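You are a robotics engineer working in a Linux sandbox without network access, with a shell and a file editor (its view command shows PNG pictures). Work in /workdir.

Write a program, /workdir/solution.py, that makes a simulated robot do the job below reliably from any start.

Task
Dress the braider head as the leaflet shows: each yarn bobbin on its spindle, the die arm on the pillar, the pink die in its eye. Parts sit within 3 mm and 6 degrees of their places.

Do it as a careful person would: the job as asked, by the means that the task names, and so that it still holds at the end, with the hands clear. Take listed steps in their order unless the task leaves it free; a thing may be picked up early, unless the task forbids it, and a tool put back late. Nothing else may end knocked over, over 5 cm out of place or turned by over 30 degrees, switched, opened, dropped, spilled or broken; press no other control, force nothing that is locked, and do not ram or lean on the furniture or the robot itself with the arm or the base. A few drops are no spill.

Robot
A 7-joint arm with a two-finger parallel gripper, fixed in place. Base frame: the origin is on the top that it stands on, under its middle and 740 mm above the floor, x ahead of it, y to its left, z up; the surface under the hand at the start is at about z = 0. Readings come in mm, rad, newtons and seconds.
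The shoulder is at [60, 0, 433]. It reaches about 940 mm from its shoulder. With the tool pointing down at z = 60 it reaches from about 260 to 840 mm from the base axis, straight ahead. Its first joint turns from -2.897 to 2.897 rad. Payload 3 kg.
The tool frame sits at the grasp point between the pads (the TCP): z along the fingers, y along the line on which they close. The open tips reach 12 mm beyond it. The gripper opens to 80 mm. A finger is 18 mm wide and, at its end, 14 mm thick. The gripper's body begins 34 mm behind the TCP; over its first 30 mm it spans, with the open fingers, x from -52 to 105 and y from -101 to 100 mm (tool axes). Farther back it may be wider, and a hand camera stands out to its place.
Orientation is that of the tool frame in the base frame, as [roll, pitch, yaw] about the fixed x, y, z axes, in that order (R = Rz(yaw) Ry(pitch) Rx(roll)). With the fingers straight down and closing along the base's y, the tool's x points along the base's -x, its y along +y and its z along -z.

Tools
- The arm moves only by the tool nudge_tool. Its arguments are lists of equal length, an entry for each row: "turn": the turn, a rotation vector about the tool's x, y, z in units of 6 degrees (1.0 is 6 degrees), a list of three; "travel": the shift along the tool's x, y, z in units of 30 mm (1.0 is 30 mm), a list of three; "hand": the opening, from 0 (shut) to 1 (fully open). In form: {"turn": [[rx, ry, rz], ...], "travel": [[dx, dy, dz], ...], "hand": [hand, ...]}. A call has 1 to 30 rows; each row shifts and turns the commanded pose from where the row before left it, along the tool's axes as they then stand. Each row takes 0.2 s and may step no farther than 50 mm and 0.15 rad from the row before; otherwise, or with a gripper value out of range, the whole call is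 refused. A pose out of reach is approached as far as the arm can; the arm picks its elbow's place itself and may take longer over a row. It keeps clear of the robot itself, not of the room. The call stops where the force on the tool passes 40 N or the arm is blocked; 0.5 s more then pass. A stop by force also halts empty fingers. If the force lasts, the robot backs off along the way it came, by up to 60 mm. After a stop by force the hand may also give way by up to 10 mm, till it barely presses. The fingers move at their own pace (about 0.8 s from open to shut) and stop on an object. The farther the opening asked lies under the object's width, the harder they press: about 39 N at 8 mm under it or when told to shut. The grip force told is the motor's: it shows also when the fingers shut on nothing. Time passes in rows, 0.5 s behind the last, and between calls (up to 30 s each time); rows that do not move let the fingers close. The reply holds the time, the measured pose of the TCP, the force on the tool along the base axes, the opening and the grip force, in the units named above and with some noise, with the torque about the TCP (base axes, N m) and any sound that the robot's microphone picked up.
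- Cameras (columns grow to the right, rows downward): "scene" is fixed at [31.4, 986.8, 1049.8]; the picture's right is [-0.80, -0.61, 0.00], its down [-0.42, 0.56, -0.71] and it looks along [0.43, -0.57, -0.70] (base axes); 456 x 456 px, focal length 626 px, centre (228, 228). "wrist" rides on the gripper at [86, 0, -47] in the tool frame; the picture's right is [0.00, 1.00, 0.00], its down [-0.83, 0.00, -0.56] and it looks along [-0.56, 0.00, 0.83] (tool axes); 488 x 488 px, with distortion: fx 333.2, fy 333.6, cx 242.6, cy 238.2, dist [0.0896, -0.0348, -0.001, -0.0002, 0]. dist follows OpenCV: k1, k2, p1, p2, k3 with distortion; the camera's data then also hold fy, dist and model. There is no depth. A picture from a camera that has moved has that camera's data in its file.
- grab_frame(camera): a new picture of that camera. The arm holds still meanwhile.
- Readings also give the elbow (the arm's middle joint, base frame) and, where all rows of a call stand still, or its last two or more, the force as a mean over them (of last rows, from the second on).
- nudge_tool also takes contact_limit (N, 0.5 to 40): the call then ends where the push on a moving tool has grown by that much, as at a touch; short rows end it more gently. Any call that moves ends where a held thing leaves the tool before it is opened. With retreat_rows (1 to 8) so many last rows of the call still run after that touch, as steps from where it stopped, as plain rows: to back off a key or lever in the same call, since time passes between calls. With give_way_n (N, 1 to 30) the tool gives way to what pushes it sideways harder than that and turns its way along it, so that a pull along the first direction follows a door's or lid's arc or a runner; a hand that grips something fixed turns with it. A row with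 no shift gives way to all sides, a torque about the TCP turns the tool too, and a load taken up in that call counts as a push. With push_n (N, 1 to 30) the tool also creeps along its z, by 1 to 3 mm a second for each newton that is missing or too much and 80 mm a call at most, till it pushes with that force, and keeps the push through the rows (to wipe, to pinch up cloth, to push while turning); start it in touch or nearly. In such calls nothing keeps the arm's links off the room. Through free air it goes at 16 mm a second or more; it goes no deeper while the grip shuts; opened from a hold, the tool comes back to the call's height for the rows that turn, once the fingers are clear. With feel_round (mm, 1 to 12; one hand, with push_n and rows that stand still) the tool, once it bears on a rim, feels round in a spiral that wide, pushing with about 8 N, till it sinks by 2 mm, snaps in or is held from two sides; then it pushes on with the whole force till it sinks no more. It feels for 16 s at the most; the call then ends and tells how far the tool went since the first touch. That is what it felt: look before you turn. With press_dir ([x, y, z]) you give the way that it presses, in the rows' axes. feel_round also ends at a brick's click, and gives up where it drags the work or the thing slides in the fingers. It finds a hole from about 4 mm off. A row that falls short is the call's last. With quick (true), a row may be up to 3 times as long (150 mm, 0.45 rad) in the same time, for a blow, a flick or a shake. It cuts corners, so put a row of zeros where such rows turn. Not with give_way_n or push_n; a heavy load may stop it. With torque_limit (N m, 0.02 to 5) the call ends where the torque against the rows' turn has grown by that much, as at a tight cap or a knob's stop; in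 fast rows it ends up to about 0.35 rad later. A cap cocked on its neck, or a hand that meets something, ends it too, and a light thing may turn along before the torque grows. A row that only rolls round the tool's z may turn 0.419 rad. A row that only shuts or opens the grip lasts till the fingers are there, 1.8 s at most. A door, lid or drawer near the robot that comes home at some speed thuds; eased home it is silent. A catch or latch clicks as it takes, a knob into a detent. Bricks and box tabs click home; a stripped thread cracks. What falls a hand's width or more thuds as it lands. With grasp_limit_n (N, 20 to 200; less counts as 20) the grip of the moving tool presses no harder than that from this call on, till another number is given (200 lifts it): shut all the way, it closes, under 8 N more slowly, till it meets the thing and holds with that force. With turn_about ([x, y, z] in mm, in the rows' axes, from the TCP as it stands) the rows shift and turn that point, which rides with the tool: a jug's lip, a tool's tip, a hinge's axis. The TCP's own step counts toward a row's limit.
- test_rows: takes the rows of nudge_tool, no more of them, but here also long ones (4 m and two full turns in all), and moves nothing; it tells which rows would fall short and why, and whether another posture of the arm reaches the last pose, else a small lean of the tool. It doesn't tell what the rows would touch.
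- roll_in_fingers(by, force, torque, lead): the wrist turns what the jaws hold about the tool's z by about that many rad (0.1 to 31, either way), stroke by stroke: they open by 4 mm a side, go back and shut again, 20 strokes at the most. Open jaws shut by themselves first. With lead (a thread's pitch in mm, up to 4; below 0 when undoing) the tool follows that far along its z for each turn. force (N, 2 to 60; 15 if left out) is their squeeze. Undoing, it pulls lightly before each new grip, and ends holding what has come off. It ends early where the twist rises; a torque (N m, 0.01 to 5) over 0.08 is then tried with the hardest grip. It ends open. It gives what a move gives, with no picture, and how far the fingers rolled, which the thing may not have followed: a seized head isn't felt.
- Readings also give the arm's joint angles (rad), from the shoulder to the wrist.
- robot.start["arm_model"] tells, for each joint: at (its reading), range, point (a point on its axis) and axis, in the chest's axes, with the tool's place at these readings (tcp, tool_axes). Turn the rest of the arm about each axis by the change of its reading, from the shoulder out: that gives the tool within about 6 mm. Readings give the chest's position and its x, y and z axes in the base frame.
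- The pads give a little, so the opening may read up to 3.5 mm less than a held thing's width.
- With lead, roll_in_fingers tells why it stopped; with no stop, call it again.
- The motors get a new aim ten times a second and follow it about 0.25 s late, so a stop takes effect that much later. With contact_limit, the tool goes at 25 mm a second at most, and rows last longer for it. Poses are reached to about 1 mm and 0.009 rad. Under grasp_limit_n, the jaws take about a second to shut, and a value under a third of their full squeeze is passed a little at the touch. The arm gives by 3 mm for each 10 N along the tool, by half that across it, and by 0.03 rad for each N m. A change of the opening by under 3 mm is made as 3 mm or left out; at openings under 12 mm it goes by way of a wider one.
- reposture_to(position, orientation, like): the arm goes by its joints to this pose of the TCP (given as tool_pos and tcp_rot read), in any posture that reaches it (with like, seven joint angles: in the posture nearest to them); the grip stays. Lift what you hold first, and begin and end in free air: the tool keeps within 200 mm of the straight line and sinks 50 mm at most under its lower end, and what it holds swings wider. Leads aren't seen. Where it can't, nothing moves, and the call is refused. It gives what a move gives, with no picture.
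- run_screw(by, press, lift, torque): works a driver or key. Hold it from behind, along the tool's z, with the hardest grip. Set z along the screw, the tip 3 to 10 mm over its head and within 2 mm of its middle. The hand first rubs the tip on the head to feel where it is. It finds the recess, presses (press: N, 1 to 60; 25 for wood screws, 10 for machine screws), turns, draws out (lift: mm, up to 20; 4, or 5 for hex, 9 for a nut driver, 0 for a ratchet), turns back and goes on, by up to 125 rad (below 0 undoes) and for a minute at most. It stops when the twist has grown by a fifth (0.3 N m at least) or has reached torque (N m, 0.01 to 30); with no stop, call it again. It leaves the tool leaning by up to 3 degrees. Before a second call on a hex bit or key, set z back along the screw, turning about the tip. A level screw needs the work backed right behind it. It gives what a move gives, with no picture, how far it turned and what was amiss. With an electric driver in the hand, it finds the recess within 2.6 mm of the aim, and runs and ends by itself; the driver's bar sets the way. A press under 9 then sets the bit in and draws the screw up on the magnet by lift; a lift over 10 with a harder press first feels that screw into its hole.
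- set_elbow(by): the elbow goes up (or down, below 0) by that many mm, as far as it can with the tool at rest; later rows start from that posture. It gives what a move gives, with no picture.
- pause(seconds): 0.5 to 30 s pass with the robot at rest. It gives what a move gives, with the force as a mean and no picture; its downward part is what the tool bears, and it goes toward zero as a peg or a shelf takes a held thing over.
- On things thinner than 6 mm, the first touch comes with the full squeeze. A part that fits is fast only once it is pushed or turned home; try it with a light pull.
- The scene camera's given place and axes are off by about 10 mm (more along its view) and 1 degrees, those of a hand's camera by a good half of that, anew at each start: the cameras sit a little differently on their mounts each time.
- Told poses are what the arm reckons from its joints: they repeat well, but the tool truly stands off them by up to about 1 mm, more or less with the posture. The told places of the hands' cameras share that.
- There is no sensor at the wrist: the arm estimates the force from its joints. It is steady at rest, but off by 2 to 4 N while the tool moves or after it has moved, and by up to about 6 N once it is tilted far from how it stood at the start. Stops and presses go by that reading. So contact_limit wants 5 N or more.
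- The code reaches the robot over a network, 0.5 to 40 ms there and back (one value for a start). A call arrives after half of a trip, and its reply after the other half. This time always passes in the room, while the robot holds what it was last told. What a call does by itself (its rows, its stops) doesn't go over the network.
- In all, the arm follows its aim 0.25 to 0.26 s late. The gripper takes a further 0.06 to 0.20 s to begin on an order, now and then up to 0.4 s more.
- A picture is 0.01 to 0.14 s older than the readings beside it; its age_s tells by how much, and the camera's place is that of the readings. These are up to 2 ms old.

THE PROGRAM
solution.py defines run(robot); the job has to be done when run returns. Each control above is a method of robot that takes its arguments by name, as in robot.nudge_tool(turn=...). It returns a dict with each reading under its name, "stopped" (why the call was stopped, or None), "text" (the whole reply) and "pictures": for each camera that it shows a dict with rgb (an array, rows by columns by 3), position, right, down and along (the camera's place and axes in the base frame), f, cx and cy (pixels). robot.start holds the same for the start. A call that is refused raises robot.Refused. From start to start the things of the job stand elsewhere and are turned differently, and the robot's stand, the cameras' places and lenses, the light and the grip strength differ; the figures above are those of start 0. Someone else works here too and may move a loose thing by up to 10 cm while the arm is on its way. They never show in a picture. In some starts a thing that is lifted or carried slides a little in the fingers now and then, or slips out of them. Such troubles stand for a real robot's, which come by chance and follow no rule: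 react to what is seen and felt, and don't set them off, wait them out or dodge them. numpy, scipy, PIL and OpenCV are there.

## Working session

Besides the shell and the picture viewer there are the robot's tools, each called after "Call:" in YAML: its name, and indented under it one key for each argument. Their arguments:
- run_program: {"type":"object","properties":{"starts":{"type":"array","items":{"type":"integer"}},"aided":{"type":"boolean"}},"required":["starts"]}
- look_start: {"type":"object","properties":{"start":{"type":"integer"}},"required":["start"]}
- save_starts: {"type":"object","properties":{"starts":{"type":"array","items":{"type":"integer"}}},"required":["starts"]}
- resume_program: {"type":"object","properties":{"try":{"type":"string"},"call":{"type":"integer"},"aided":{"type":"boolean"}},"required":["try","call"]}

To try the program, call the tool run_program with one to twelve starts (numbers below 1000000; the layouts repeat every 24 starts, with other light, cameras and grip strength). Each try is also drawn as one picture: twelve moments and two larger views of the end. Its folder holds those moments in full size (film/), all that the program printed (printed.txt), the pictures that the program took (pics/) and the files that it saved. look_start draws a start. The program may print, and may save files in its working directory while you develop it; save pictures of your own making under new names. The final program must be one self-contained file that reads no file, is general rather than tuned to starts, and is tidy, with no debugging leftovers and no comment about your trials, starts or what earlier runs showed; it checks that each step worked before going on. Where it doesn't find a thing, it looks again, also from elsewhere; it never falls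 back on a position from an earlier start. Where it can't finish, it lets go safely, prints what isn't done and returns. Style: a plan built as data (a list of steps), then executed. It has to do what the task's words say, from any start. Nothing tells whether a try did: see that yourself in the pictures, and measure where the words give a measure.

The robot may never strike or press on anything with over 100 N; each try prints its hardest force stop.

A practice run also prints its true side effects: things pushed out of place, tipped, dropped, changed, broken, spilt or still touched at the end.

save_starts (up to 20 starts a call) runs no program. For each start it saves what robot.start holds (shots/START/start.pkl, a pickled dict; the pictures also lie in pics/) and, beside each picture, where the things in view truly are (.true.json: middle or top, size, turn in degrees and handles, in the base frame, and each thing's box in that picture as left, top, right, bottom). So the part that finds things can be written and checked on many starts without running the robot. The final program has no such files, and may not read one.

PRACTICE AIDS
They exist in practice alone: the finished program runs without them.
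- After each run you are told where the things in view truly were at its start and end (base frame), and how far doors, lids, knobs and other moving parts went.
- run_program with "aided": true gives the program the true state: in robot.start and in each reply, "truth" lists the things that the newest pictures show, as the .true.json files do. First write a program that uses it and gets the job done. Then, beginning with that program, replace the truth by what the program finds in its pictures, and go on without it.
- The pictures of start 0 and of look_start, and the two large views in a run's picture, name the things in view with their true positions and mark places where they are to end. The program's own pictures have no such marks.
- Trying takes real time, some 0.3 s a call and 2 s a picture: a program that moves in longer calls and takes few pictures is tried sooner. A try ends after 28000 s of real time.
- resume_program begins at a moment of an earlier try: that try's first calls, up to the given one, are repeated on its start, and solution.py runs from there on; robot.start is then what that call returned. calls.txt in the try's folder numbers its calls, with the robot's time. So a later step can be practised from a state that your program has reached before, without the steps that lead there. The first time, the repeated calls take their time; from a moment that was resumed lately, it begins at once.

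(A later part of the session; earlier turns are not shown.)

```bash
cd /workdir; cat src/60_job*
```

```text
# ---------------------------------------------------------------- the job

ROUNDS, TRIES = 3, 10  # through the plan, and at each step in a round
CRUISE = 335.0  # the TCP's height for swinging over everything on the bench
STANDOFF = 60.0  # from the last look at a part down to its grasp

# Looks at the head for calibration: yaw from the head's azimuth, tilt (degrees), sideways aim and height.
HIGH_LOOKS = [(0, -25, 130, CRUISE), (0, -25, -130, CRUISE), (-100, 0, 0, CRUISE), (100, -30, 0, CRUISE),
              (170, 0, 110, CRUISE), (170, -30, -110, CRUISE)]
LOW_LOOKS = [(170, 0, 0, 200), (80, 0, 0, 200), (0, 0, 0, 200), (-90, 0, 0, 200)]
# Looks for parts: the spot of the bench, in the head's frame, and the height.
SEARCH = [(along, across, CRUISE) for along, across in
          ((-100, -300), (150, -230), (-90, 330), (-150, 0), (100, -430), (150, 230), (0, 480), (-150, -470))]
CLOSE_SEARCH = [(along, across, 230) for across in range(-450, 451, 150) for along in (-150, 20, 190)]

# What the hand holds: the part's pose in the tool frame, and its pose there by the camera's reckoning.
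Held = namedtuple("Held", "part grip pose seen")


def sure(kind, quality):
    """Whether a fit is good enough to believe; white yarn hardly stands out from the bench."""
    return quality > (0.42 if kind.name == "white bobbin" else 0.6)


class Job:
    """What the robot knows of the bench, and the things that it can do there."""

    def __init__(self, robot):
        self.robot, self.arm, self.kinematics = robot, Arm(robot), Kinematics(robot.start)
        self.mount = inv(self.arm.pose) @ camera_pose(robot.start["pictures"]["wrist"])
        self.grey = (128, 128, 128)
        self.head = self.leaflet = self.held = None
        self.parts, self.ready = [], False

    def solids(self, without=None):
        found = STAND + [solid for part in self.parts if part is not without for solid in part.solids]
        for solids, pose in ((HEAD, self.head), (LEAFLET, self.leaflet)):
            if pose is not None:
                found += moved(solids, pose)
        return found

    def planner(self, without=None):
        return Planner(self.kinematics, self.solids(without), self.head)

    def loose(self, name):
        return [part for part in self.parts if part.kind.name == name and not part.place]

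    # ---- looking

    def picture(self):
        picture = self.robot.grab_frame(camera="wrist")["pictures"]["wrist"]
        return View(picture, self.arm.pose @ self.mount, self.arm.pose, self.arm.opening, self.grey)

    def ways_up(self):
        """Routes to cruising height, toward the middle of the arm's reach; the plainest come first."""
        start, planner = self.arm.aim, self.planner()
        foot, azimuth = self.kinematics.points[0] * [1, 1, 0], self.kinematics.azimuth(start)
        for lift, least, lean in product((90, 0), (380, 480), (0, -0.3, -0.6, 0.3)):
            point = foot + np.clip(norm((start[:3, 3] - foot)[:2]), least, 680) * radial(azimuth) + CRUISE * UP
            end = frame(point, lean * radial(azimuth + np.pi / 2)) @ frame(turn=turn_of(start))
            low = shifted(start, min(lift, CRUISE - start[2, 3]) * UP)
            yield planner.route(low, end, hand_skin(self.arm.opening), 70)

    def rise(self):
        if self.arm.aim[2, 3] < CRUISE - 5:
            self.arm.follow(next(filter(self.arm.reaches, self.ways_up()), None) or next(self.ways_up()))
        if self.arm.aim[2, 3] < CRUISE - 25:
            raise Setback("the hand could not be raised")

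    def look_at(self, target, yaw=None, tilt=np.radians(-25), height=CRUISE):
        """A wrist picture of the target, from as near to that yaw, tilt and height as the arm can get."""
        self.rise()
        if self.arm.jaws < 1:
            self.arm.set_jaws(80)
        yaw = self.kinematics.azimuth(frame(target)) if yaw is None else yaw
        turns = np.array(list(product(wrapped(YAWS), np.radians([-34, -25, -12, 0, 12]))))
        poses = []
        for turn, lean in turns:
            camera = hand_pose(height * UP, yaw + turn, lean) @ self.mount
            ray = camera[:3, :3] @ [0, -0.12, 1]
            hit = camera[:3, 3] + ray * (target[2] - camera[2, 3]) / ray[2]
            poses.append(hand_pose((*(target - hit)[:2], height), yaw + turn, lean))
        above = [shifted(pose, (CRUISE - height) * UP) for pose in poses]
        angles, _, strain = self.kinematics.solve(above)
        costs = self.planner().costs(poses, hand_skin(80)) + strain + abs(turns[:, 0]) + 3 * abs(turns[:, 1] - tilt)
        for i in np.argsort(costs)[:8]:
            if np.isfinite(costs[i]) and self.arm.swing(above[i], angles[i]):
                if height < CRUISE:
                    self.arm.go([poses[i]])
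                return self.picture()
        raise Setback("the camera could not be brought to look at a spot")

    def renewed(self, view):
        """The view with the latest calibration."""
        view.camera, view.rgb = view.tool @ self.mount, view.raw / np.float32(self.grey)
        return view

    def find_head(self):
        """A first wrist view of the head; the scene camera tells where to begin."""
        scene = self.robot.start["pictures"]["scene"]
        guess, _ = spot_head(View(scene, camera_pose(scene)), (350, 0), 750)
        for target in [guess[:3, 3], *(470 * radial(np.radians([0, 35, -35, 70, -70])))]:
            view = self.look_at(target + PLATE_TOP * UP)
            head, score = spot_head(view, target, 260)
            if score > 5.5:
                self.head = head
                return view
        raise Setback("the braider head was not found")

    def find_leaflet(self):
        """The pose of the leaflet, which stands in the hand's way beside the pillar."""
        for along, side in product((200, 100), (1, -1)):
            with suppress(Setback):
                views = [self.look_at(mapped(self.head, (along, side * aside, 110)), bearing(self.head[:3, 0]), 0.0)
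                         for aside in (170, 300)]
                leaflet, score = spot_leaflet(views, self.head, side)
                if score > 1.6:
                    return leaflet
        raise Setback("the leaflet was not found")

    def head_views(self, looks):
        azimuth, views = self.kinematics.azimuth(self.head), []
        for yaw, tilt, aside, height in looks:
            yaw = azimuth + np.radians(yaw)
            target = self.head[:3, 3] + aside * radial(yaw + np.pi / 2) + PLATE_TOP * UP
            views.append(self.look_at(target, yaw, np.radians(tilt), height))
        return views

    def calibrate(self, views, reaches):
        self.grey = plate_colour(views, self.head)
        views = [self.renewed(view) for view in views]
        level = shifted(self.head, -self.head[2, 3] * UP)
        head, mount, quality = fit_head(views, level, self.mount, (15, 15, 1, 0.1), (8, 8, 8, 0.02, 0.02, 0.02), reaches)
        if quality < 0.5:
            raise Setback("the head's pictures do not agree with each other")
        self.head, self.mount = head, mount

    def take_stock(self):
        """Find the head, calibrate the wrist camera on it, and find the leaflet and the parts."""
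        self.head = self.leaflet = None
        views = [self.find_head()] + self.head_views(HIGH_LOOKS)
        self.calibrate(views, (14, 10, 6, 4, 3, 2))
        self.head, lead = face_pillar(views, self.head)
        if lead < 0.1:
            raise Setback("the pillar was not found")
        self.leaflet = self.find_leaflet()
        views += self.head_views(LOW_LOOKS)
        self.calibrate(views, (5, 3, 2, 2))
        for view in views[:3]:
            self.notice(self.renewed(view))
        self.search([step.part for step in PLAN], SEARCH)
        self.ready = True

    def notice(self, view):
        """Bring the list of loose parts up to date with a view."""
        for part in [part for part in self.parts if not part.place]:
            others = self.solids(part)
            ends = np.vstack([solid.rims(12)[0] for solid in part.solids])
            if view.shows(ends, others).mean() > 0.8 and (part.middle - view.eye)[2] < -0.65 * norm(part.middle - view.eye):
                part.pose, quality = fit_part(part.kind, part.pose, [view], others, ON_BENCH)
                if not sure(part.kind, quality + 0.08):
                    self.parts.remove(part)
        ahead = view.camera[:3, 2]
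        for kind, poses in spot_parts(view, view.eye - ahead * view.eye[2] / ahead[2]):
            others, middle = self.solids(), Part(kind, poses[0]).middle
            along, across, _ = mapped(inv(self.head), middle)
            top = middle + (35 * UP if kind.name in BOBBIN_TINTS and poses[0][2, 2] > 0.9 else 0)
            on_bench = -270 < along < 400 and abs(across) < 600 and np.hypot(along, across) > 122
            if on_bench and view.shows(top[None], others, 12)[0]:
                pose, quality = best_fit(kind, poses, view, others)
                found = Part(kind, pose)
                if sure(kind, quality) and all(norm(found.middle - part.middle) > 22 for part in self.parts):
                    self.parts.append(found)

    def search(self, names, looks):
        """Look over the bench till loose parts of all these names are known; true if they are."""
        def complete():
            return all(len(self.loose(name)) >= names.count(name) for name in names)

        for along, across, height in looks:
            if complete():
                break
            self.rise()
            with suppress(Setback):
                self.notice(self.look_at(mapped(self.head, (along, across, 20)), height=height))
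        return complete()

    # ---- places

    def seat_of(self, place):
        """The pose of a part that sits at a place, and how deep it goes on there."""
        if place == "pillar":
            return self.head @ frame((PILLAR, 0, COLLAR_TOP), np.pi * UP), PEG_TOP - COLLAR_TOP
        if place == "eye":
            return self.occupant("pillar").pose @ frame((PILLAR, 0, -2)), 14.0
        return self.head @ frame(SPINDLES[int(place[-1]) - 1] + CARRIER_TOP * UP), SPINDLE_TOP - CARRIER_TOP

    def occupant(self, place):
        return next((part for part in self.parts if part.place == place), None)

    def choose(self, step):
        """The loose part that goes to the step's place if all of its kind take the shortest ways."""
        parts = self.loose(step.part)
        places = [step.place] + [other.place for other in PLAN if other.part == step.part
                                 and other != step and not self.occupant(other.place)]
        count = min(len(parts), len(places))
        seats = [self.seat_of(place)[0][:3, 3] for place in places[:count]]
        return min(permutations(parts, count),
                   key=lambda order: sum(norm(part.middle - seat) for part, seat in zip(order, seats)))[0]

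    # ---- handling

    def floor(self, part):
        """How high to stay over the bench: someone may have moved a bobbin into the way."""
        standing = any(other.kind.name in BOBBIN_TINTS and not other.place for other in self.parts if other is not part)
        return 70.0 if standing else 0.0

    def carrying_route(self, planner, part, grip, start, hold, end):
        skin = np.vstack([hand_skin(grip.width)] + [solid.skin(6) for solid in moved(part.kind.solids, hold)])
        return planner.route(start, end, skin, self.floor(part), planner.way_round(start[:3, 3], end[:3, 3]))

    def rehearse(self, part, moves, depth):
        """The first of the moves that the arm can go through with from here, and the way to its start."""
        crowded, cleared = self.planner(), self.planner(part)
        for move in moves[:12]:
            stance, tool, grip = move.grasp
            hold = inv(tool) @ stance
            release = move.goal @ inv(hold)
            approach = crowded.route(self.arm.aim, shifted(tool, STANDOFF * UP), hand_skin(open_width(grip)), 70)
            carry = self.carrying_route(cleared, part, grip, tool, hold, shifted(release, (depth + 14) * UP))
            low_enough = all(pose[2, 3] < CRUISE + 10 for pose in approach + carry)
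            if low_enough and self.arm.reaches([*approach[::3], tool, *carry[::3], release]):
                return move, approach
        return None, None

    def pick(self, part, grasp, approach):
        """Look at the part from close by, take it, and note how it sits in the hand."""
        name, hold = part.kind.name, inv(grasp.tool) @ grasp.stance
        self.arm.jaws = open_width(grasp.grip) / 80
        self.arm.go(approach)
        rivals = die_stances(part.middle) if name == "die" else []
        poses = [grasp.stance] + [pose for pose in rivals if not same_stance(pose, grasp.stance)]
        part.pose, quality = best_fit(part.kind, poses, self.picture(), self.solids(part), (16, 8, 4, 3))
        if not sure(part.kind, quality):
            self.parts.remove(part)
            raise Setback(f"the {name} is no longer where it was")
        tool = part.pose @ inv(hold)
        if norm((tool - grasp.tool)[:3, 3]) > 8 or not same_stance(part.pose, grasp.stance):
            raise Setback(f"the {name} does not lie as it seemed to")
        tool = hand_pose(tool[:3, 3], yaw_of(tool), tilt_of(grasp.tool))
        self.arm.go([shifted(tool, (STANDOFF - 8) * UP)], 40)
        if not self.arm.follow([tool], 25, contact_limit=10):
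            if self.arm.pose[2, 3] > tool[2, 3] + 3:
                raise Setback(f"the hand met something on its way down to the {name}")
            self.arm.go([shifted(self.arm.aim, 1.5 * UP)], 20)
        seen = inv(self.arm.pose) @ part.pose
        hold = shifted(hold, (seen - hold)[:3, 3] * [1, 0, 1])
        self.arm.set_jaws(0)
        if not self.grips(grasp.grip):
            self.arm.set_jaws(open_width(grasp.grip))
            self.parts.remove(part)
            raise Setback(f"the fingers missed the {name}")
        self.held = Held(part, grasp.grip, hold, fit_held(part.kind, hold, self.picture(), (5, 4, 3))[0])

    def grips(self, grip):
        return -4.5 < self.arm.opening - grip.width < 3 if grip.seats else self.arm.opening > 8

    def check_hold(self):
        if not self.grips(self.held.grip):
            raise Setback(f"the {self.held.part.kind.name} slipped from the fingers")

    def measure_hold(self, view):
        """Note how far the held part has slid in the fingers."""
        self.check_hold()
        part, _, pose, seen = self.held
        near, far = (fit_held(part.kind, seen, view, reaches) for reaches in ((4, 3), (24, 12, 6, 4, 3)))
        now, quality = far if far[1] > near[1] + 0.08 else near
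        slide = now @ inv(seen)
        if sure(part.kind, quality) and (norm(slide[:3, 3]) > 1 or norm(turn_of(slide)) > 0.015):
            self.held = self.held._replace(pose=slide @ pose, seen=slide @ seen)

    def lower(self, release, legs, force=8):
        """Go straight down to a touch, by legs of (height over release, speed); gives the height that is left."""
        for height, speed in legs:
            if not self.arm.follow([shifted(release, height * UP)], speed, contact_limit=force):
                break
        self.check_hold()
        return self.arm.pose[2, 3] - release[2, 3]

    def put(self, goal, depth):
        """Carry the held part over the goal, lower it there by depth onto its seat, and let go."""
        part, grip, hold, _ = self.held
        hover = shifted(goal @ inv(hold), (depth + 14) * UP)
        self.arm.go(self.carrying_route(self.planner(part), part, grip, self.arm.aim, hold, hover), 90)
        for attempt in range(3):
            self.measure_hold(self.picture())
            release = goal @ inv(self.held.pose)
            self.arm.go([shifted(release, (depth + 8) * UP)], 40)
            legs = [(depth - 8, 10), (5, 25)] if depth > 20 else []
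            left = self.lower(release, legs + [(-3 if depth else 0, 10)])
            if attempt and left > depth - 7:
                self.arm.feel_in(5, 8)
                left = self.arm.pose[2, 3] - release[2, 3]
            if 2 < left < depth - 7:
                left = self.lower(release, [(-3, 15)], 18)
            if left < depth / 3 or not depth:
                break
            self.arm.go([shifted(self.arm.aim, (depth + 14 - left) * UP)], 40)
        else:
            raise Setback(f"the {part.kind.name} does not go on")
        self.arm.set_jaws(open_width(grip))
        self.held = None
        self.parts.remove(part)
        self.arm.go([shifted(self.arm.aim, STANDOFF * UP)], 80)

    def transfer(self, part, goals, depth=0):
        """Take the part to one of the goals; false if there is no way to."""
        move, approach = self.rehearse(part, self.planner(part).moves(part, goals, depth > 0), depth)
        if move:
            self.pick(part, move.grasp, approach)
            self.put(move.goal, depth)
        return move is not None

    def make_handier(self, part, seats):
        """Move a part to where it can be taken for seating, or at least into the open, or clear round it."""
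        planner = self.planner(part)
        for turn in part.kind.rests[:3]:
            goals = planner.parking(part, turn)
            if planner.moves(part, goals, False) and self.transfer(
                    part, [goal for goal in goals if planner.moves(Part(part.kind, goal), seats, True)]):
                return True
        if part.kind.name == "die" and part.pose[2, 2] < -0.9:
            if self.transfer(part, [shifted(goal, 10 * UP) for goal in planner.parking(part, TIPPED)]):
                return True
        if self.transfer(part, planner.parking(part, turn_of(part.pose), part.middle)):
            return True
        near = [other for other in self.parts if not other.place and 0 < norm(other.middle - part.middle) < 150]
        return any(self.transfer(other, self.planner(other).parking(other, turn_of(other.pose), part.middle))
                   for other in sorted(near, key=lambda other: norm(other.middle - part.middle)))

    def set_down(self):
        """Put what the hand still holds on a free spot of the bench."""
        part, grip, hold, _ = self.held
        planner = self.planner(part)
        self.arm.follow([shifted(self.arm.aim, 20 * UP)], 40)
        for turn in part.kind.rests:
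            goals = planner.parking(part, turn)
            if goals:
                releases = np.array(goals) @ inv(hold)
                costs = planner.costs(releases, hand_skin(grip.width, open_width(grip))) + 2 * slant(releases)
                if np.isfinite(costs.min()):
                    return self.put(goals[costs.argmin()], 0)
        raise Setback("there is no free spot on the bench")

    def let_go(self):
        """Empty the hand without dropping anything; what it held has to be found anew."""
        part = self.held.part
        if self.arm.opening > 5:
            try:
                self.set_down()
            except Setback:
                if self.arm.opening > 5:
                    self.arm.follow([shifted(self.arm.aim, (15 - self.arm.aim[2, 3]) * UP)], 25, contact_limit=8)
        if self.held:
            self.arm.set_jaws(self.arm.opening + 2 * PLAY)
            self.parts.remove(part)
            self.held = None

    # ---- the steps

    def inspect(self, step, view):
        """Whether the view shows the step's part at its place. One that sits too high is noted as loose."""
        kind, (seat, depth) = KINDS[step.part], self.seat_of(step.place)
        self.parts = [part for part in self.parts
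                      if part.kind is not kind or norm((part.pose - seat)[:2, 3]) > 12]
        for lift in np.arange(0, depth + 1, 7):
            pose, quality = fit_part(kind, shifted(seat, lift * UP), [view], self.solids(),
                                     PERCHED if lift else ON_SEAT)
            if sure(kind, quality):
                part = Part(kind, pose)
                off = part.middle - Part(kind, seat).middle
                if norm(off[:2]) < 3 and abs(off[2]) < 4.5 and norm(turn_of(inv(seat) @ pose)) < 0.1:
                    part.pose, part.place = shifted(pose, -off[2] * UP), step.place
                self.parts.append(part)
                break
        return self.occupant(step.place) is not None

    def confirm(self, step, view=None):
        """Whether the step's part sits at its place, looking again from two sides if the view leaves doubt."""
        if view and self.inspect(step, view):
            return True
        middle = Part(KINDS[step.part], self.seat_of(step.place)[0]).middle
        return any(self.inspect(step, self.look_at(middle, self.kinematics.azimuth(self.head) + aside, 0.0, 280))
                   for aside in (-0.8, 0.8))

    def attempt(self, step):
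        """One go at a step: the part ends at its place or, if no grasp allows that, somewhere handier."""
        if not self.search([step.part], SEARCH + CLOSE_SEARCH):
            raise Setback(f"no {step.part} was found")
        self.notice(self.look_at(self.choose(step).middle))
        if not self.loose(step.part):
            raise Setback(f"the {step.part} is no longer where it was")
        part = self.choose(step)
        seat, depth = self.seat_of(step.place)
        goals = [seat] if step.place == "pillar" else [seat @ frame(turn=yaw * UP) for yaw in YAWS]
        if self.transfer(part, goals, depth):
            if not self.confirm(step, self.picture()):
                raise Setback(f"the {step.part} does not sit at its place")
        elif self.make_handier(part, goals):
            self.recover()
        else:
            raise Setback(f"the {step.part} cannot be reached")

    def recover(self):
        """After a setback, get the hand empty and free, and see what has become of things."""
        where = self.arm.pose[:3, 3] * [1, 1, 0]
        if self.held:
            self.let_go()
        self.notice(self.look_at(where))

    def due(self, step):
        return not self.occupant(step.place) and all(map(self.occupant, step.needs))

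    def do(self, step):
        """Work at a step till its part sits at its place, or the tries are used up."""
        if step.needs and self.due(step):
            self.review()
        for _ in range(TRIES):
            if not self.due(step):
                return
            try:
                self.attempt(step)
            except Setback as setback:
                print(f"Setback at the {step.place}: {setback}")
                with suppress(Setback):
                    self.recover()
                    self.confirm(step)

    def review(self):
        """Look the head over; a part that no longer sits at its place counts as not done."""
        view = self.look_at(self.head[:3, 3] + SPINDLE_TOP * UP, height=300)
        for step in PLAN:
            if self.occupant(step.place) and all(map(self.occupant, step.needs)):
                self.confirm(step, view)

    def undone(self):
        return [step for step in PLAN if not self.occupant(step.place)]

    def withdraw(self):
        """End with the hand empty and clear of everything."""
        with suppress(Setback, self.robot.Refused):
            if self.held:
                self.let_go()
        with suppress(Setback, self.robot.Refused):
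            self.rise()


def run(robot):
    job = Job(robot)
    for _ in range(ROUNDS):
        try:
            if not job.ready:
                job.take_stock()
            for step in PLAN:
                job.do(step)
            job.review()
        except (Setback, robot.Refused, ValueError) as setback:
            print(f"Setback: {setback}")
        job.withdraw()
        if not job.undone():
            return
    for step in job.undone():
        print(f"Not done: {step.part} at the {step.place}")
```

```bash
cd /workdir; cat dev/harness.py dev/x_loop.py dev/build.sh dev/ev.sh dev/show.sh dev/common.py; ls runs
```

```text
# ======== development harness (not part of the final program)
import pickle as _pk, time as _tm, traceback as _tb
np.set_printoptions(precision=1, suppress=True, linewidth=200)
_LOG = open('log.txt', 'w'); _FR = []; _ST = {}
import builtins
def log(*a): builtins.print(*a, file=_LOG, flush=True)
def _near(p):
    T = [t for t in _ST.get('truth') or [] if 'centre' in t and t['name'] in ('yarn bobbin', 'die arm', 'braiding die')]
    return min(T, key=lambda t: norm(np.array(t['centre']) - p)) if T else None
def _centre(kind, pose): return mapped(pose, {'die arm': (74.5, 0, 12), 'die': (0, 0, 14)}.get(kind.name, (0, 0, 35)))
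def _cmp(kind, pose):
    c = _centre(kind, pose); t = _near(c)
    return f"{kind.name} {c} tilt {np.degrees(np.arccos(np.clip(pose[2,2],-1,1))):.1f}" + (f" yaw {np.degrees(bearing(pose[:3,0])):.1f}" if kind.name == 'die arm' else '') + (f" ERR {c - t['centre']} truetilt {t['tilt']} trueyaw {t['yaw']}" if t else '')
class _Proxy:
    def __init__(s, r): s._r = r; s.start = r.start; s.Refused = r.Refused; s.n = 0
    def __getattr__(s, k):
        def f(**kw):
            s.n += 1
            try: r = getattr(s._r, k)(**kw)
            except s.Refused as e: log('   ', s.n, k, 'REFUSED', e); raise
            if k == 'grab_frame': _ST['pic'] = r['pictures'][kw['camera']]; _ST['truth'] = r.get('truth'); return r
            if k == 'test_rows':
                if 'every row' not in r['text']: log('   ', s.n, k, r['text'][:200])
                return r
            ex = {a: b for a, b in kw.items() if a not in ('turn', 'travel', 'hand', 'position', 'orientation', 'like', 'press_dir')}
            note = [l for l in r['text'].split('\n') if any(w in l for w in ('reach', 'went', 'sound', 'thud', 'click'))]
            log('   ', s.n, k[:5], len(kw.get('hand', [])), ex or '', f"t={r['t']:.0f}", np.array(r['tool_pos']), 'F', np.array(r['force']), 'o', r['opening'], r['grip_force'], 'q', np.array(r['joint angles']), r['stopped'] or '', note or '')
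            return r
        return f
def _wrap(cls, name, after=None, before=None):
    f = getattr(cls, name) if cls else globals()[name]
    def g(*a, **k):
        if before: before(*a, **k)
        try: r = f(*a, **k)
        except Setback as e: log('SETBACK in', name, e); raise
        if after: after(r, *a, **k)
        return r
    if cls: setattr(cls, name, g)
    else: globals()[name] = g
def _pic(v, j):
    v.index = len(_FR); log('  picture', v.index)
    _FR.append(dict(pic=_ST['pic'], tool=v.tool, opening=j.arm.opening, truth=_ST['truth'], mount=j.mount, grey=j.grey, head=j.head, leaflet=j.leaflet,
                    parts=[(p.kind.name, p.pose, p.place) for p in j.parts], held=j.held and j.held.part.kind.name))
def _fit(r, kind, pose, views, others, spread, *a, **k):
    if _ST.get('quiet'): return
    _FR[views[-1].index].setdefault('fits', []).append((kind.name, pose, r[0], r[1]))
    log('  fit', f'q={r[1]:.2f}', 'moved', _centre(kind, r[0]) - _centre(kind, pose), _cmp(kind, r[0]))
def _noticed(r, j, v):
    _ST['quiet'] = False; log('  noticed', [f'{p.kind.name[:5]}{p.middle.round().astype(int).tolist()}' for p in j.parts if not p.place])
_wrap(Job, 'picture', _pic); _wrap(None, 'fit_part', _fit)
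def _best(r, kind, poses, view, *a):
    _ST['quiet'] = _ST['was']; _fit(r, kind, poses[0], [view], 0, 0)
_wrap(None, 'best_fit', _best, lambda *a: _ST.update(was=_ST.get('quiet'), quiet=True))
_wrap(Job, 'notice', _noticed, lambda *a: _ST.update(quiet=True))
_wrap(None, 'fit_head', lambda r, *a, **k: log('head', r[0][:3, 3], f'{np.degrees(bearing(r[0][:3, 0])):.2f}', 'mount', r[1][:3, 3], turn_of(r[1]) * 1000, f'q={r[2]:.2f}'))
_wrap(None, 'spot_head', lambda r, *a: log('spot_head', r[0][:2, 3], f'{r[1]:.1f}'))
_wrap(None, 'face_pillar', lambda r, *a: log('pillar lead', f'{r[1]:.2f}'))
_wrap(None, 'spot_leaflet', lambda r, v, h, s: log("leaflet", mapped(r[0], (0, 96.5, 0)), f'{np.degrees(bearing(r[0][:3, 0])):.0f} score {r[1]:.2f}', mapped(inv(h), r[0][:3, 3]), [(t['centre'], t['yaw']) for t in _ST['truth'] or [] if 'leaf' in t['name'] and 'centre' in t]))
_wrap(Job, 'attempt', None, lambda j, s: log('STEP', s))
_wrap(Planner, 'moves', lambda r, *a: log('  moves', len(r), [f'{m.cost:.1f}/{np.degrees(slant(m.grasp.tool)):.0f}/{m.grasp.grip.point[0]}/{m.grasp.grip.width}' for m in r[:3]]))
_wrap(Job, 'recover', None, lambda j: log('RECOVER'))
_wrap(Job, 'review', None, lambda j: log('REVIEW'))
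_wrap(Job, 'measure_hold', lambda r, j, v: log('  hold', j.held.pose[:3, 3], np.degrees(turn_of(j.held.pose)), 'NOW', _cmp(j.held.part.kind, v.tool @ j.held.pose)))
#EXTRA
_run = run
def run(robot):
    t = _tm.process_time(); p = _Proxy(robot)
    try: _run(p)
    except Exception: log(_tb.format_exc()); builtins.print('CRASH', _tb.format_exc()[-300:])
    finally:
        _pk.dump(_FR, open('frames.pkl', 'wb')); log('cpu', _tm.process_time() - t, 'calls', p.n)
# seat a part, take it off again, drop it somewhere, and let the program recover
import builtins
print = lambda *a: log('PRINT', *a)
_do = Job.do; _D = {}
def _toss(j, step, r):
    part = j.occupant(step.place); part.place = None
    j.look_at(part.middle)
    for _ in range(40):
        spot = mapped(j.head, (r.uniform(-130, 130), r.uniform(-350, 350), 0))
        P = j.planner(part); rr = norm(spot[:2] - (60, 0))
        room = 90 if step.part == 'die arm' else ROOM
        if not (260 < rr < 740) or P.relief.under(spot + np.vstack([x * radial(YAWS) for x in (0, room / 2, room)]), 0).max() > 0: continue
        goals = [shifted(resting(part.kind, (0, r.uniform(*TILT), 0) if step.part != 'die arm' else (r.uniform(*TILT), 0, 0), spot, y), r.uniform(*HEIGHT) * UP) for y in r.uniform(0, 6.28, 3)]
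        moves = P.moves(part, goals, True)
        depth = j.seat_of(step.place)[1]
        move, approach = j.rehearse(part, moves, 0)
        if not move: continue
        g = move.grasp; j.arm.jaws = open_width(g.grip) / 80; j.arm.go(approach); j.arm.go([g.tool], 25); j.arm.set_jaws(0)
        j.arm.go([shifted(j.arm.aim, (depth + 15) * UP)], 30)
        hold = inv(g.tool) @ g.stance
        j.arm.go(j.carrying_route(P, part, g.grip, j.arm.aim, hold, move.goal @ inv(hold)), 150)
        j.arm.set_jaws(80); j.parts.remove(part); j.arm.follow([shifted(j.arm.aim, 40 * UP)])
        j.recover()
        T = [t for t in _ST['truth'] if 'centre' in t and t['name'][:4] == {'die': 'brai', 'die arm': 'die '}.get(step.part, 'yarn') and 'leaf' not in t['name'] and 'head' not in t['name']]
        t = min(T, key=lambda t: norm(t['centre'] - spot)) if T else {'centre': np.zeros(3), 'tilt': '?'}
        log('DROP', step.part, t); return f"t{t['tilt']}@{norm((t['centre'] - j.head[:3, 3])[:2]):.0f}"
def _loop(j, step):
    _do(j, step)
    r = _D.setdefault('rng', np.random.default_rng(int(abs(sum(j.robot.start['tool_pos']) * 10)) + SEED))
    out = []
    while TOSSES.get(step.place, 0) and j.occupant(step.place):
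        TOSSES[step.place] -= 1
        try: what = _toss(j, step, r)
        except Setback as e:
            what = f'toss failed {e}'[:40]
            with suppress(Setback): j.arm.set_jaws(80); j.parts = [p for p in j.parts if p.place or p.kind.name != step.part]; j.recover()
        _D['n'] = 0; _do(j, step); out.append(f"{what}:{'ok' if j.occupant(step.place) else 'FAIL'}{_D['n']}")
    if out: builtins.print(step.part, *out)
    if step.place == LAST or (out and 'FAIL' in out[-1]): raise KeyboardInterrupt
Job.do = _loop
_wrap(Job, 'attempt', None, lambda j, s: _D.update(n=_D.get('n', 0) + 1))
_run0 = run
def run(robot):
    try: _run0(robot)
    except KeyboardInterrupt: pass
#!/bin/bash
# build.sh [final | extra.py]
cd /workdir
if [ "$1" = final ]; then cat src/*.py > solution.py; else
cat src/*.py > solution.py
python3 - "$1" <<'P'
import sys
h=open('dev/harness.py').read()
if sys.argv[1]: h=h.replace('#EXTRA',open(sys.argv[1]).read())
open('solution.py','a').write(h)
P
fi
python3 -m py_compile solution.py && wc -l solution.py
#!/bin/bash
# ev.sh run nth-drop n : events only
awk -v k="$2" '/^DROP/{n++} n>=k' /workdir/runs/$1/log.txt | grep -E "^DROP|^STEP|^PRINT|noticed|hold |fit q|^REVIEW|CRASH|moves [0-9]|push_n" | awk '/moves/{n++; last=$0; next} {if(n) print last, "x" n; n=0; print}' | sed -E "s/STEP Step.*place='([^']*)'.*/STEP \1/; s/ +/ /g; s/moved \[[^]]*\] //; s/'//g; s/(DROP.{0,12}).*centre: (\[[^]]*\]).*tilt: ([0-9]+).*/\1 \2 t\3/; s/hold .* NOW/hold/; s/trueyaw.*//; s/truetilt /T/" | grep -v "fit q=0.[0-3]" | awk "/^REVIEW/{r=1} /^STEP/{r=0} !r" | uniq | cut -c1-${4:-110} | head -${3:-60}
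#!/bin/bash
# show.sh run pattern n
grep -A${3:-30} -m1 -- "$2" /workdir/runs/$1/log.txt | grep -v '^  picture' | sed -E "s/ q \[[^]]*\]//; s/the force on the tool changed.*/TOUCH/; s/\{'contact_limit': ([0-9]+)\}/L\1/; s/ +/ /g" | cut -c1-${4:-170}
import glob,pickle,json,sys,time
exec(''.join(open(f).read() for f in sorted(glob.glob('/workdir/src/*.py'))))
np.set_printoptions(precision=2,suppress=True,linewidth=170)
def rpose(r): return frame(r['tool_pos'],Rotation.from_euler('xyz',r['tcp_rot']).as_rotvec())
def overlay(view,pts,col=(0,255,0),im=None,s=2):
    if im is None: im=cv2.resize(view.raw.astype(np.uint8),None,fx=s,fy=s,interpolation=cv2.INTER_CUBIC)
    if len(pts):
        for u,v in (view.project(np.asarray(pts))+.5)*s-.5: cv2.circle(im,(int(round(u*8)),int(round(v*8))),6,col,-1,cv2.LINE_AA,3)
    return im
def wire(view,solids,col=(0,255,0),im=None,s=2,gap=4):
    P=np.vstack([q.edges(view.eye,gap)[0] for q in solids]); P=P[view.shows(P,solids)]
    return overlay(view,P,col,im,s)
def sheet(ims,n=3,path='/tmp/m.png',size=None):
    if size: ims=[cv2.resize(i,(size,size),interpolation=cv2.INTER_AREA) for i in ims]
    ims=list(ims)+[np.zeros_like(ims[0])]*(-len(ims)%n)
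    cv2.imwrite(path,np.vstack([np.hstack(ims[i:i+n]) for i in range(0,len(ims),n)])[...,::-1])
def draw_fit(kind,pose,view,others=(),im=None,s=2,col=(0,255,0)):
    return overlay(view,part_marks(kind,pose,view,others)[0],col,im,s)
def load(run):
    F=pickle.load(open(glob.glob(f'/workdir/runs/{run}*/frames.pkl')[0] if 'start' not in run else f'/workdir/runs/{run}/frames.pkl','rb'))
    for f in F: f['v']=View(f['pic'],f['tool']@f['mount'],f['tool'],f['opening'],f['grey'])
    return F
def fitpic(f,s=2,crop=False):
    v=f['v']; im=overlay(v,[],s=s)
    for name,p0,p1,q in f.get('fits',[]):
        draw_fit(KINDS[name],p1,v,(),im,s)
        if crop:
            uv=v.project(np.vstack([x.rims(4)[0] for x in moved(KINDS[name].solids,p1)]))*s; c=(uv.min(0)+uv.max(0))/2; h=int(np.ptp(uv,axis=0).max()/2+20)
            im=cv2.getRectSubPix(im,(2*h,2*h),tuple(np.clip(c,0,488*s-1)))
    return im
002_start1
003_start1
004_start1
005_start0
005_start10
005_start3
005_start4
005_start7
005_start8
006_start1
007_start6
008_start1
009_start4
010_start0
010_start1
010_start3
010_start4
011_start0
011_start10
011_start11
011_start2
011_start4
011_start5
011_start6
011_start7
011_start8
011_start9
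012_start0
013_start0
014_start24
014_start25
014_start26
014_start27
014_start28
014_start34
015_start25
015_start27
015_start29
015_start31
015_start34
016_start34
017_start25
017_start27
017_start29
017_start31
018_start26
018_start30
018_start32
018_start35
```

```bash
cd /workdir; cat runs/018_start30/printed.txt; grep -n "^DROP" runs/018_start30/log.txt | cut -c1-200; dev/ev.sh 018_start30 9 70
```

```text
red bobbin t90@231:ok2 toss failed the hand could not be raised:ok5
blue bobbin t0@144:ok1 t0@307:ok1
white bobbin t0@252:ok2 t0@288:ok1 t0@244:ok1
white bobbin t0@187:ok1
die arm t0@319:ok1 t0@257:FAIL10
124:DROP red bobbin {'name': 'yarn bobbin', 'centre': [687.0, 178.0, 18.0], 'size': [35.0, 35.0, 70.0], 'yaw': -162.0, 'tilt': 90, 'foot_top_z': [-7.0, 42.0]}
377:DROP blue bobbin {'name': 'yarn bobbin', 'centre': [590.0, 152.0, 35.0], 'size': [35.0, 35.0, 70.0], 'yaw': 48.0, 'tilt': 0, 'foot_top_z': [0.0, 70.0]}
433:DROP blue bobbin {'name': 'yarn bobbin', 'centre': [759.0, 149.0, 35.0], 'size': [35.0, 35.0, 70.0], 'yaw': 130.0, 'tilt': 0, 'foot_top_z': [0.0, 70.0]}
553:DROP white bobbin {'name': 'yarn bobbin', 'centre': [685.0, 322.0, 35.0], 'size': [35.0, 35.0, 70.0], 'yaw': -89.0, 'tilt': 0, 'foot_top_z': [0.0, 70.0]}
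691:DROP white bobbin {'name': 'yarn bobbin', 'centre': [745.0, 185.0, 35.0], 'size': [35.0, 35.0, 70.0], 'yaw': 125.0, 'tilt': 0, 'foot_top_z': [0.0, 70.0]}
744:DROP white bobbin {'name': 'yarn bobbin', 'centre': [701.0, 235.0, 35.0], 'size': [35.0, 35.0, 70.0], 'yaw': 162.0, 'tilt': 0, 'foot_top_z': [0.0, 70.0]}
899:DROP white bobbin {'name': 'yarn bobbin', 'centre': [635.0, 151.0, 35.0], 'size': [35.0, 35.0, 70.0], 'yaw': -128.0, 'tilt': 0, 'foot_top_z': [0.0, 70.0]}
999:DROP die arm {'name': 'die arm', 'centre': [764.0, 121.0, 12.0], 'size': [34.0, 181.0, 24.0], 'yaw': 119.0, 'tilt': 0, 'foot_top_z': [0.0, 24.0]}
1065:DROP die arm {'name': 'die arm', 'centre': [705.0, 138.0, 12.0], 'size': [34.0, 181.0, 24.0], 'yaw': 115.0, 'tilt': 0, 'foot_top_z': [0.0, 24.0]}
DROP die arm {na [705.0, 138.0, 12.0] t0
STEP pillar
 noticed [die[256, 307, 14], die a[703, 137, 8]]
 moves 21 [3.1/8/0/32, 3.2/0/0/32, 3.6/16/0/32] x1
 fit q=0.82 die arm [703.8 135.8 11.5] tilt 0.1 yaw 24.9 ERR [-1.2 -2.2 -0.5] T0 
 fit q=0.50 die arm [706. 136.7 6.6] tilt 1.8 yaw 24.6 ERR [ 1. -1.3 -5.4] T0 
 fit q=0.62 die arm [458. 140.4 187.6] tilt 0.5 yaw 89.3 ERR [ 0. 0.4 -3.4] T1 
 fit q=0.87 die arm [457.2 137.8 193.5] tilt 1.8 yaw 89.2 ERR [-0.8 -2.2 2.5] T1 
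 hold die arm [457.1 135.1 198.1] tilt 3.6 yaw 89.5 ERR [-0.9 -4.9 7.1] T1 
 fit q=0.79 die arm [457.5 139.8 186. ] tilt 2.0 yaw 89.7 ERR [-1.5 -2.2 3. ] T5 
 fit q=0.80 die arm [457.4 139.8 185.9] tilt 2.0 yaw 89.8 ERR [-1.6 -2.2 2.9] T5 
 hold die arm [457.7 137.6 190.9] tilt 0.2 yaw 89.9 ERR [-1.3 -4.4 7.9] T5 
 811 nudge 3 {push_n: 8, feel_round: 5} t=1336 [459.7 62.5 169.6] F [ 0.2 0.2 -0.9] o 32.0 19.6 q [ 0. 0.2 0.1
 fit q=0.78 die arm [458.1 137.2 189.9] tilt 1.6 yaw 89.7 ERR [-1.9 -1.8 1.9] T4 
 hold die arm [458.5 135.2 194. ] tilt 0.3 yaw 89.7 ERR [-1.5 -3.8 6. ] T4 
PRINT Setback at the pillar: the die arm does not go on
 noticed [die[256, 307, 14]]
 fit q=0.51 die arm [458.2 137.5 152.3] tilt 13.8 yaw 90.5 ERR [-1.8 -1.5 -1.7] T11 
 fit q=0.88 die arm [459. 138.1 152.6] tilt 11.1 yaw 90.1 ERR [-1. -0.9 -1.4] T11 
 fit q=0.51 die arm [458.6 137.8 146. ] tilt 2.1 yaw 90.1 ERR [-1.4 -1.2 -8. ] T11 
 fit q=0.47 die arm [457.2 137.8 158.2] tilt 5.2 yaw 90.8 ERR [-2.8 -1.2 4.2] T11 
 fit q=0.47 die arm [456.8 137.7 163.2] tilt 4.3 yaw 90.7 ERR [-3.2 -1.3 9.2] T11 
 fit q=0.45 die arm [456.7 137.7 164.1] tilt 4.2 yaw 90.7 ERR [-3.3 -1.3 10.1] T11 
STEP pillar
 noticed [die[254, 306, 14]]
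 noticed [die[254, 309, 14]]
 noticed [die[256, 307, 14]]
 noticed [die[256, 306, 14]]
 noticed [die[255, 306, 14]]
 noticed [die[255, 307, 14]]
PRINT Setback at the pillar: no die arm was found
 noticed [die[255, 307, 14]]
 fit q=0.60 die arm [458.3 138.1 152.1] tilt 12.9 yaw 90.2 ERR [-1.7 -0.9 -1.9] T11 
 fit q=0.86 die arm [459. 138.3 152.3] tilt 11.0 yaw 90.1 ERR [-1. -0.7 -1.7] T11 
 fit q=0.52 die arm [458.6 137.7 145.1] tilt 2.0 yaw 90.1 ERR [-1.4 -1.3 -8.9] T11 
 fit q=0.48 die arm [457.3 137.7 158.3] tilt 5.4 yaw 90.8 ERR [-2.7 -1.3 4.3] T11 
 fit q=0.45 die arm [456.9 137.6 162.7] tilt 4.9 yaw 90.8 ERR [-3.1 -1.4 8.7] T11 
 fit q=0.45 die arm [456.7 137.5 164.5] tilt 4.7 yaw 90.7 ERR [-3.3 -1.5 10.5] T11 
 fit q=0.42 die arm [455.9 137.7 174. ] tilt 4.6 yaw 90.9 ERR [-4.1 -1.3 20. ] T11 
STEP pillar
 noticed [die[254, 306, 14]]
 noticed [die[254, 309, 14]]
 noticed [die[255, 307, 14]]
 noticed [die[256, 306, 14]]
 noticed [die[255, 306, 14]]
 noticed [die[256, 307, 14]]
 noticed [die[255, 307, 14]]
PRINT Setback at the pillar: no die arm was found
 noticed [die[255, 307, 14]]
 fit q=0.49 die arm [457.9 137.6 152.1] tilt 14.7 yaw 90.5 ERR [-2.1 -1.4 -1.9] T11 
 fit q=0.85 die arm [459.1 137.8 152.4] tilt 10.8 yaw 90.2 ERR [-0.9 -1.2 -1.6] T11 
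 fit q=0.51 die arm [458.6 138. 144.4] tilt 2.3 yaw 90.0 ERR [-1.4 -1. -9.6] T11 
 fit q=0.48 die arm [457.2 138. 158.4] tilt 5.0 yaw 90.7 ERR [-2.8 -1. 4.4] T11 
 fit q=0.45 die arm [456.8 137.9 162.3] tilt 4.7 yaw 90.8 ERR [-3.2 -1.1 8.3] T11 
 fit q=0.45 die arm [456.7 137.9 164.1] tilt 4.3 yaw 90.6 ERR [-3.3 -1.1 10.1] T11 
 fit q=0.42 die arm [455.9 138. 173. ] tilt 4.6 yaw 90.9 ERR [-4.1 -1. 19. ] T11 
STEP pillar
 noticed [die[255, 307, 14]]
 noticed [die[254, 309, 14]]
 noticed [die[255, 308, 14]]
 noticed [die[255, 306, 14]]
 noticed [die[255, 307, 14]]
PRINT Setback at the pillar: no die arm was found
 noticed [die[255, 307, 14]]
 fit q=0.49 die arm [458.2 137.8 152.3] tilt 14.1 yaw 90.4 ERR [-1.8 -1.2 -1.7] T11 
 fit q=0.86 die arm [459.2 138. 152.3] tilt 10.9 yaw 90.2 ERR [-0.8 -1. -1.7] T11 
 fit q=0.50 die arm [458.6 137.6 144.3] tilt 1.9 yaw 90.1 ERR [-1.4 -1.4 -9.7] T11 
 fit q=0.45 die arm [457.1 137.6 158.4] tilt 5.2 yaw 90.8 ERR [-2.9 -1.4 4.4] T11 
 fit q=0.46 die arm [456.8 137.5 162.4] tilt 4.5 yaw 90.7 ERR [-3.2 -1.5 8.4] T11 
 fit q=0.44 die arm [456.6 137.5 164.3] tilt 4.6 yaw 90.7 ERR [-3.4 -1.5 10.3] T11 
```

```bash
cd /workdir; cat runs/018_start35/printed.txt; grep -n "^DROP" runs/018_start35/log.txt | cut -c1-200; dev/ev.sh 018_start35 1 60
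```

```text
red bobbin t0@196:ok1 t90@280:FAIL10
124:DROP red bobbin {'name': 'yarn bobbin', 'centre': [676.0, 58.0, 35.0], 'size': [35.0, 35.0, 70.0], 'yaw': 66.0, 'tilt': 0, 'foot_top_z': [0.0, 70.0]}
177:DROP red bobbin {'name': 'yarn bobbin', 'centre': [231.0, 141.0, 18.0], 'size': [35.0, 35.0, 70.0], 'yaw': -53.0, 'tilt': 90, 'foot_top_z': [-5.0, 40.0]}
DROP red bobbin  [676.0, 58.0, 35.0] t0
STEP spindle 2
 noticed [blue [682, 128, 35], white[680, 227, 35], white[750, 289, 35], die[326, 294, 14], blue [250, 312, 35
 moves 44 [3.3/8/0/35, 3.3/8/0/35, 3.4/8/0/35] x1
 fit q=0.86 red bobbin [675.8 57.8 34.9] tilt 0.1 ERR [-0.2 -0.2 -0.1] T0 
 fit q=0.73 red bobbin [675.5 57.7 34.9] tilt 0.2 ERR [-0.5 -0.3 -0.1] T0 
 fit q=0.78 red bobbin [428.9 128.9 172.4] tilt 0.2 ERR [-0.1 -0.1 -0.6] T0 
 fit q=0.76 red bobbin [429. 128.9 172.4] tilt 0.3 ERR [-0. -0.1 -0.6] T0 
 hold red bobbin [428.4 128.6 172.8] tilt 0.1 ERR [-0.6 -0.4 -0.2] T0 
 fit q=0.85 red bobbin [428.5 128.2 80. ] tilt 0.5 ERR [ 0.5 -0.8 -1. ] T0 
 moves 34 [4.1/8/0/35, 4.3/16/0/35, 4.8/16/0/35] x1
 noticed [blue [682, 128, 35], white[680, 227, 35], white[750, 289, 35], die[326, 294, 14], blue [250, 311, 35
DROP red bobbin  [231.0, 141.0, 18.0] t90
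STEP spindle 2
 noticed [blue [682, 128, 35], white[680, 227, 35], white[750, 289, 35], die[326, 294, 14], blue [250, 312, 35
 moves 0 [] x5
PRINT Setback at the spindle 2: the red bobbin cannot be reached
 noticed [blue [682, 128, 35], white[680, 227, 35], white[750, 289, 35], die[325, 294, 14], blue [249, 311, 35
STEP spindle 2
 noticed [blue [682, 128, 35], white[680, 227, 35], white[750, 289, 35], die[326, 294, 14], blue [250, 311, 35
 moves 0 [] x5
PRINT Setback at the spindle 2: the red bobbin cannot be reached
 noticed [blue [682, 128, 35], white[680, 227, 35], white[750, 289, 35], die[326, 294, 14], blue [250, 311, 35
STEP spindle 2
 noticed [blue [682, 128, 35], white[680, 227, 35], white[750, 289, 35], die[326, 294, 14], blue [250, 311, 35
 moves 0 [] x5
PRINT Setback at the spindle 2: the red bobbin cannot be reached
 noticed [blue [682, 128, 35], white[680, 227, 35], white[750, 289, 35], die[326, 294, 14], blue [250, 312, 35
STEP spindle 2
 noticed [blue [682, 128, 35], white[680, 227, 35], white[750, 289, 35], die[326, 294, 14], blue [250, 312, 35
 moves 0 [] x5
PRINT Setback at the spindle 2: the red bobbin cannot be reached
 noticed [blue [682, 128, 35], white[680, 227, 35], white[750, 289, 35], die[326, 294, 14], blue [250, 312, 35
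STEP spindle 2
 noticed [blue [682, 128, 35], white[680, 227, 35], white[750, 289, 35], die[326, 293, 14], blue [249, 311, 35
 moves 0 [] x5
PRINT Setback at the spindle 2: the red bobbin cannot be reached
 noticed [blue [682, 128, 35], white[680, 227, 35], white[750, 289, 35], die[326, 294, 14], blue [250, 312, 35
STEP spindle 2
 noticed [blue [682, 128, 35], white[680, 227, 35], white[750, 289, 35], die[326, 294, 14], blue [250, 312, 35
 moves 0 [] x5
PRINT Setback at the spindle 2: the red bobbin cannot be reached
 noticed [blue [682, 128, 35], white[680, 227, 35], white[750, 289, 35], die[326, 294, 14], blue [250, 312, 35
STEP spindle 2
 noticed [blue [682, 128, 35], white[680, 227, 35], white[750, 289, 35], die[326, 294, 14], blue [250, 311, 35
 moves 0 [] x5
PRINT Setback at the spindle 2: the red bobbin cannot be reached
 noticed [blue [682, 128, 35], white[680, 227, 35], white[750, 289, 35], die[326, 294, 14], blue [250, 311, 35
STEP spindle 2
 noticed [blue [682, 128, 35], white[680, 227, 35], white[750, 289, 35], die[326, 294, 14], blue [250, 311, 35
 moves 0 [] x5
PRINT Setback at the spindle 2: the red bobbin cannot be reached
 noticed [blue [682, 128, 35], white[680, 227, 35], white[750, 289, 35], die[325, 294, 14], blue [249, 311, 35
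STEP spindle 2
 noticed [blue [682, 128, 35], white[680, 227, 35], white[750, 289, 35], die[326, 294, 14], blue [250, 311, 35
 moves 0 [] x5
PRINT Setback at the spindle 2: the red bobbin cannot be reached
 noticed [blue [682, 128, 35], white[680, 227, 35], white[750, 289, 35], die[326, 294, 14], blue [250, 312, 35
STEP spindle 2
 noticed [blue [682, 128, 35], white[680, 227, 35], white[750, 289, 35], die[326, 294, 14], blue [250, 311, 35
```

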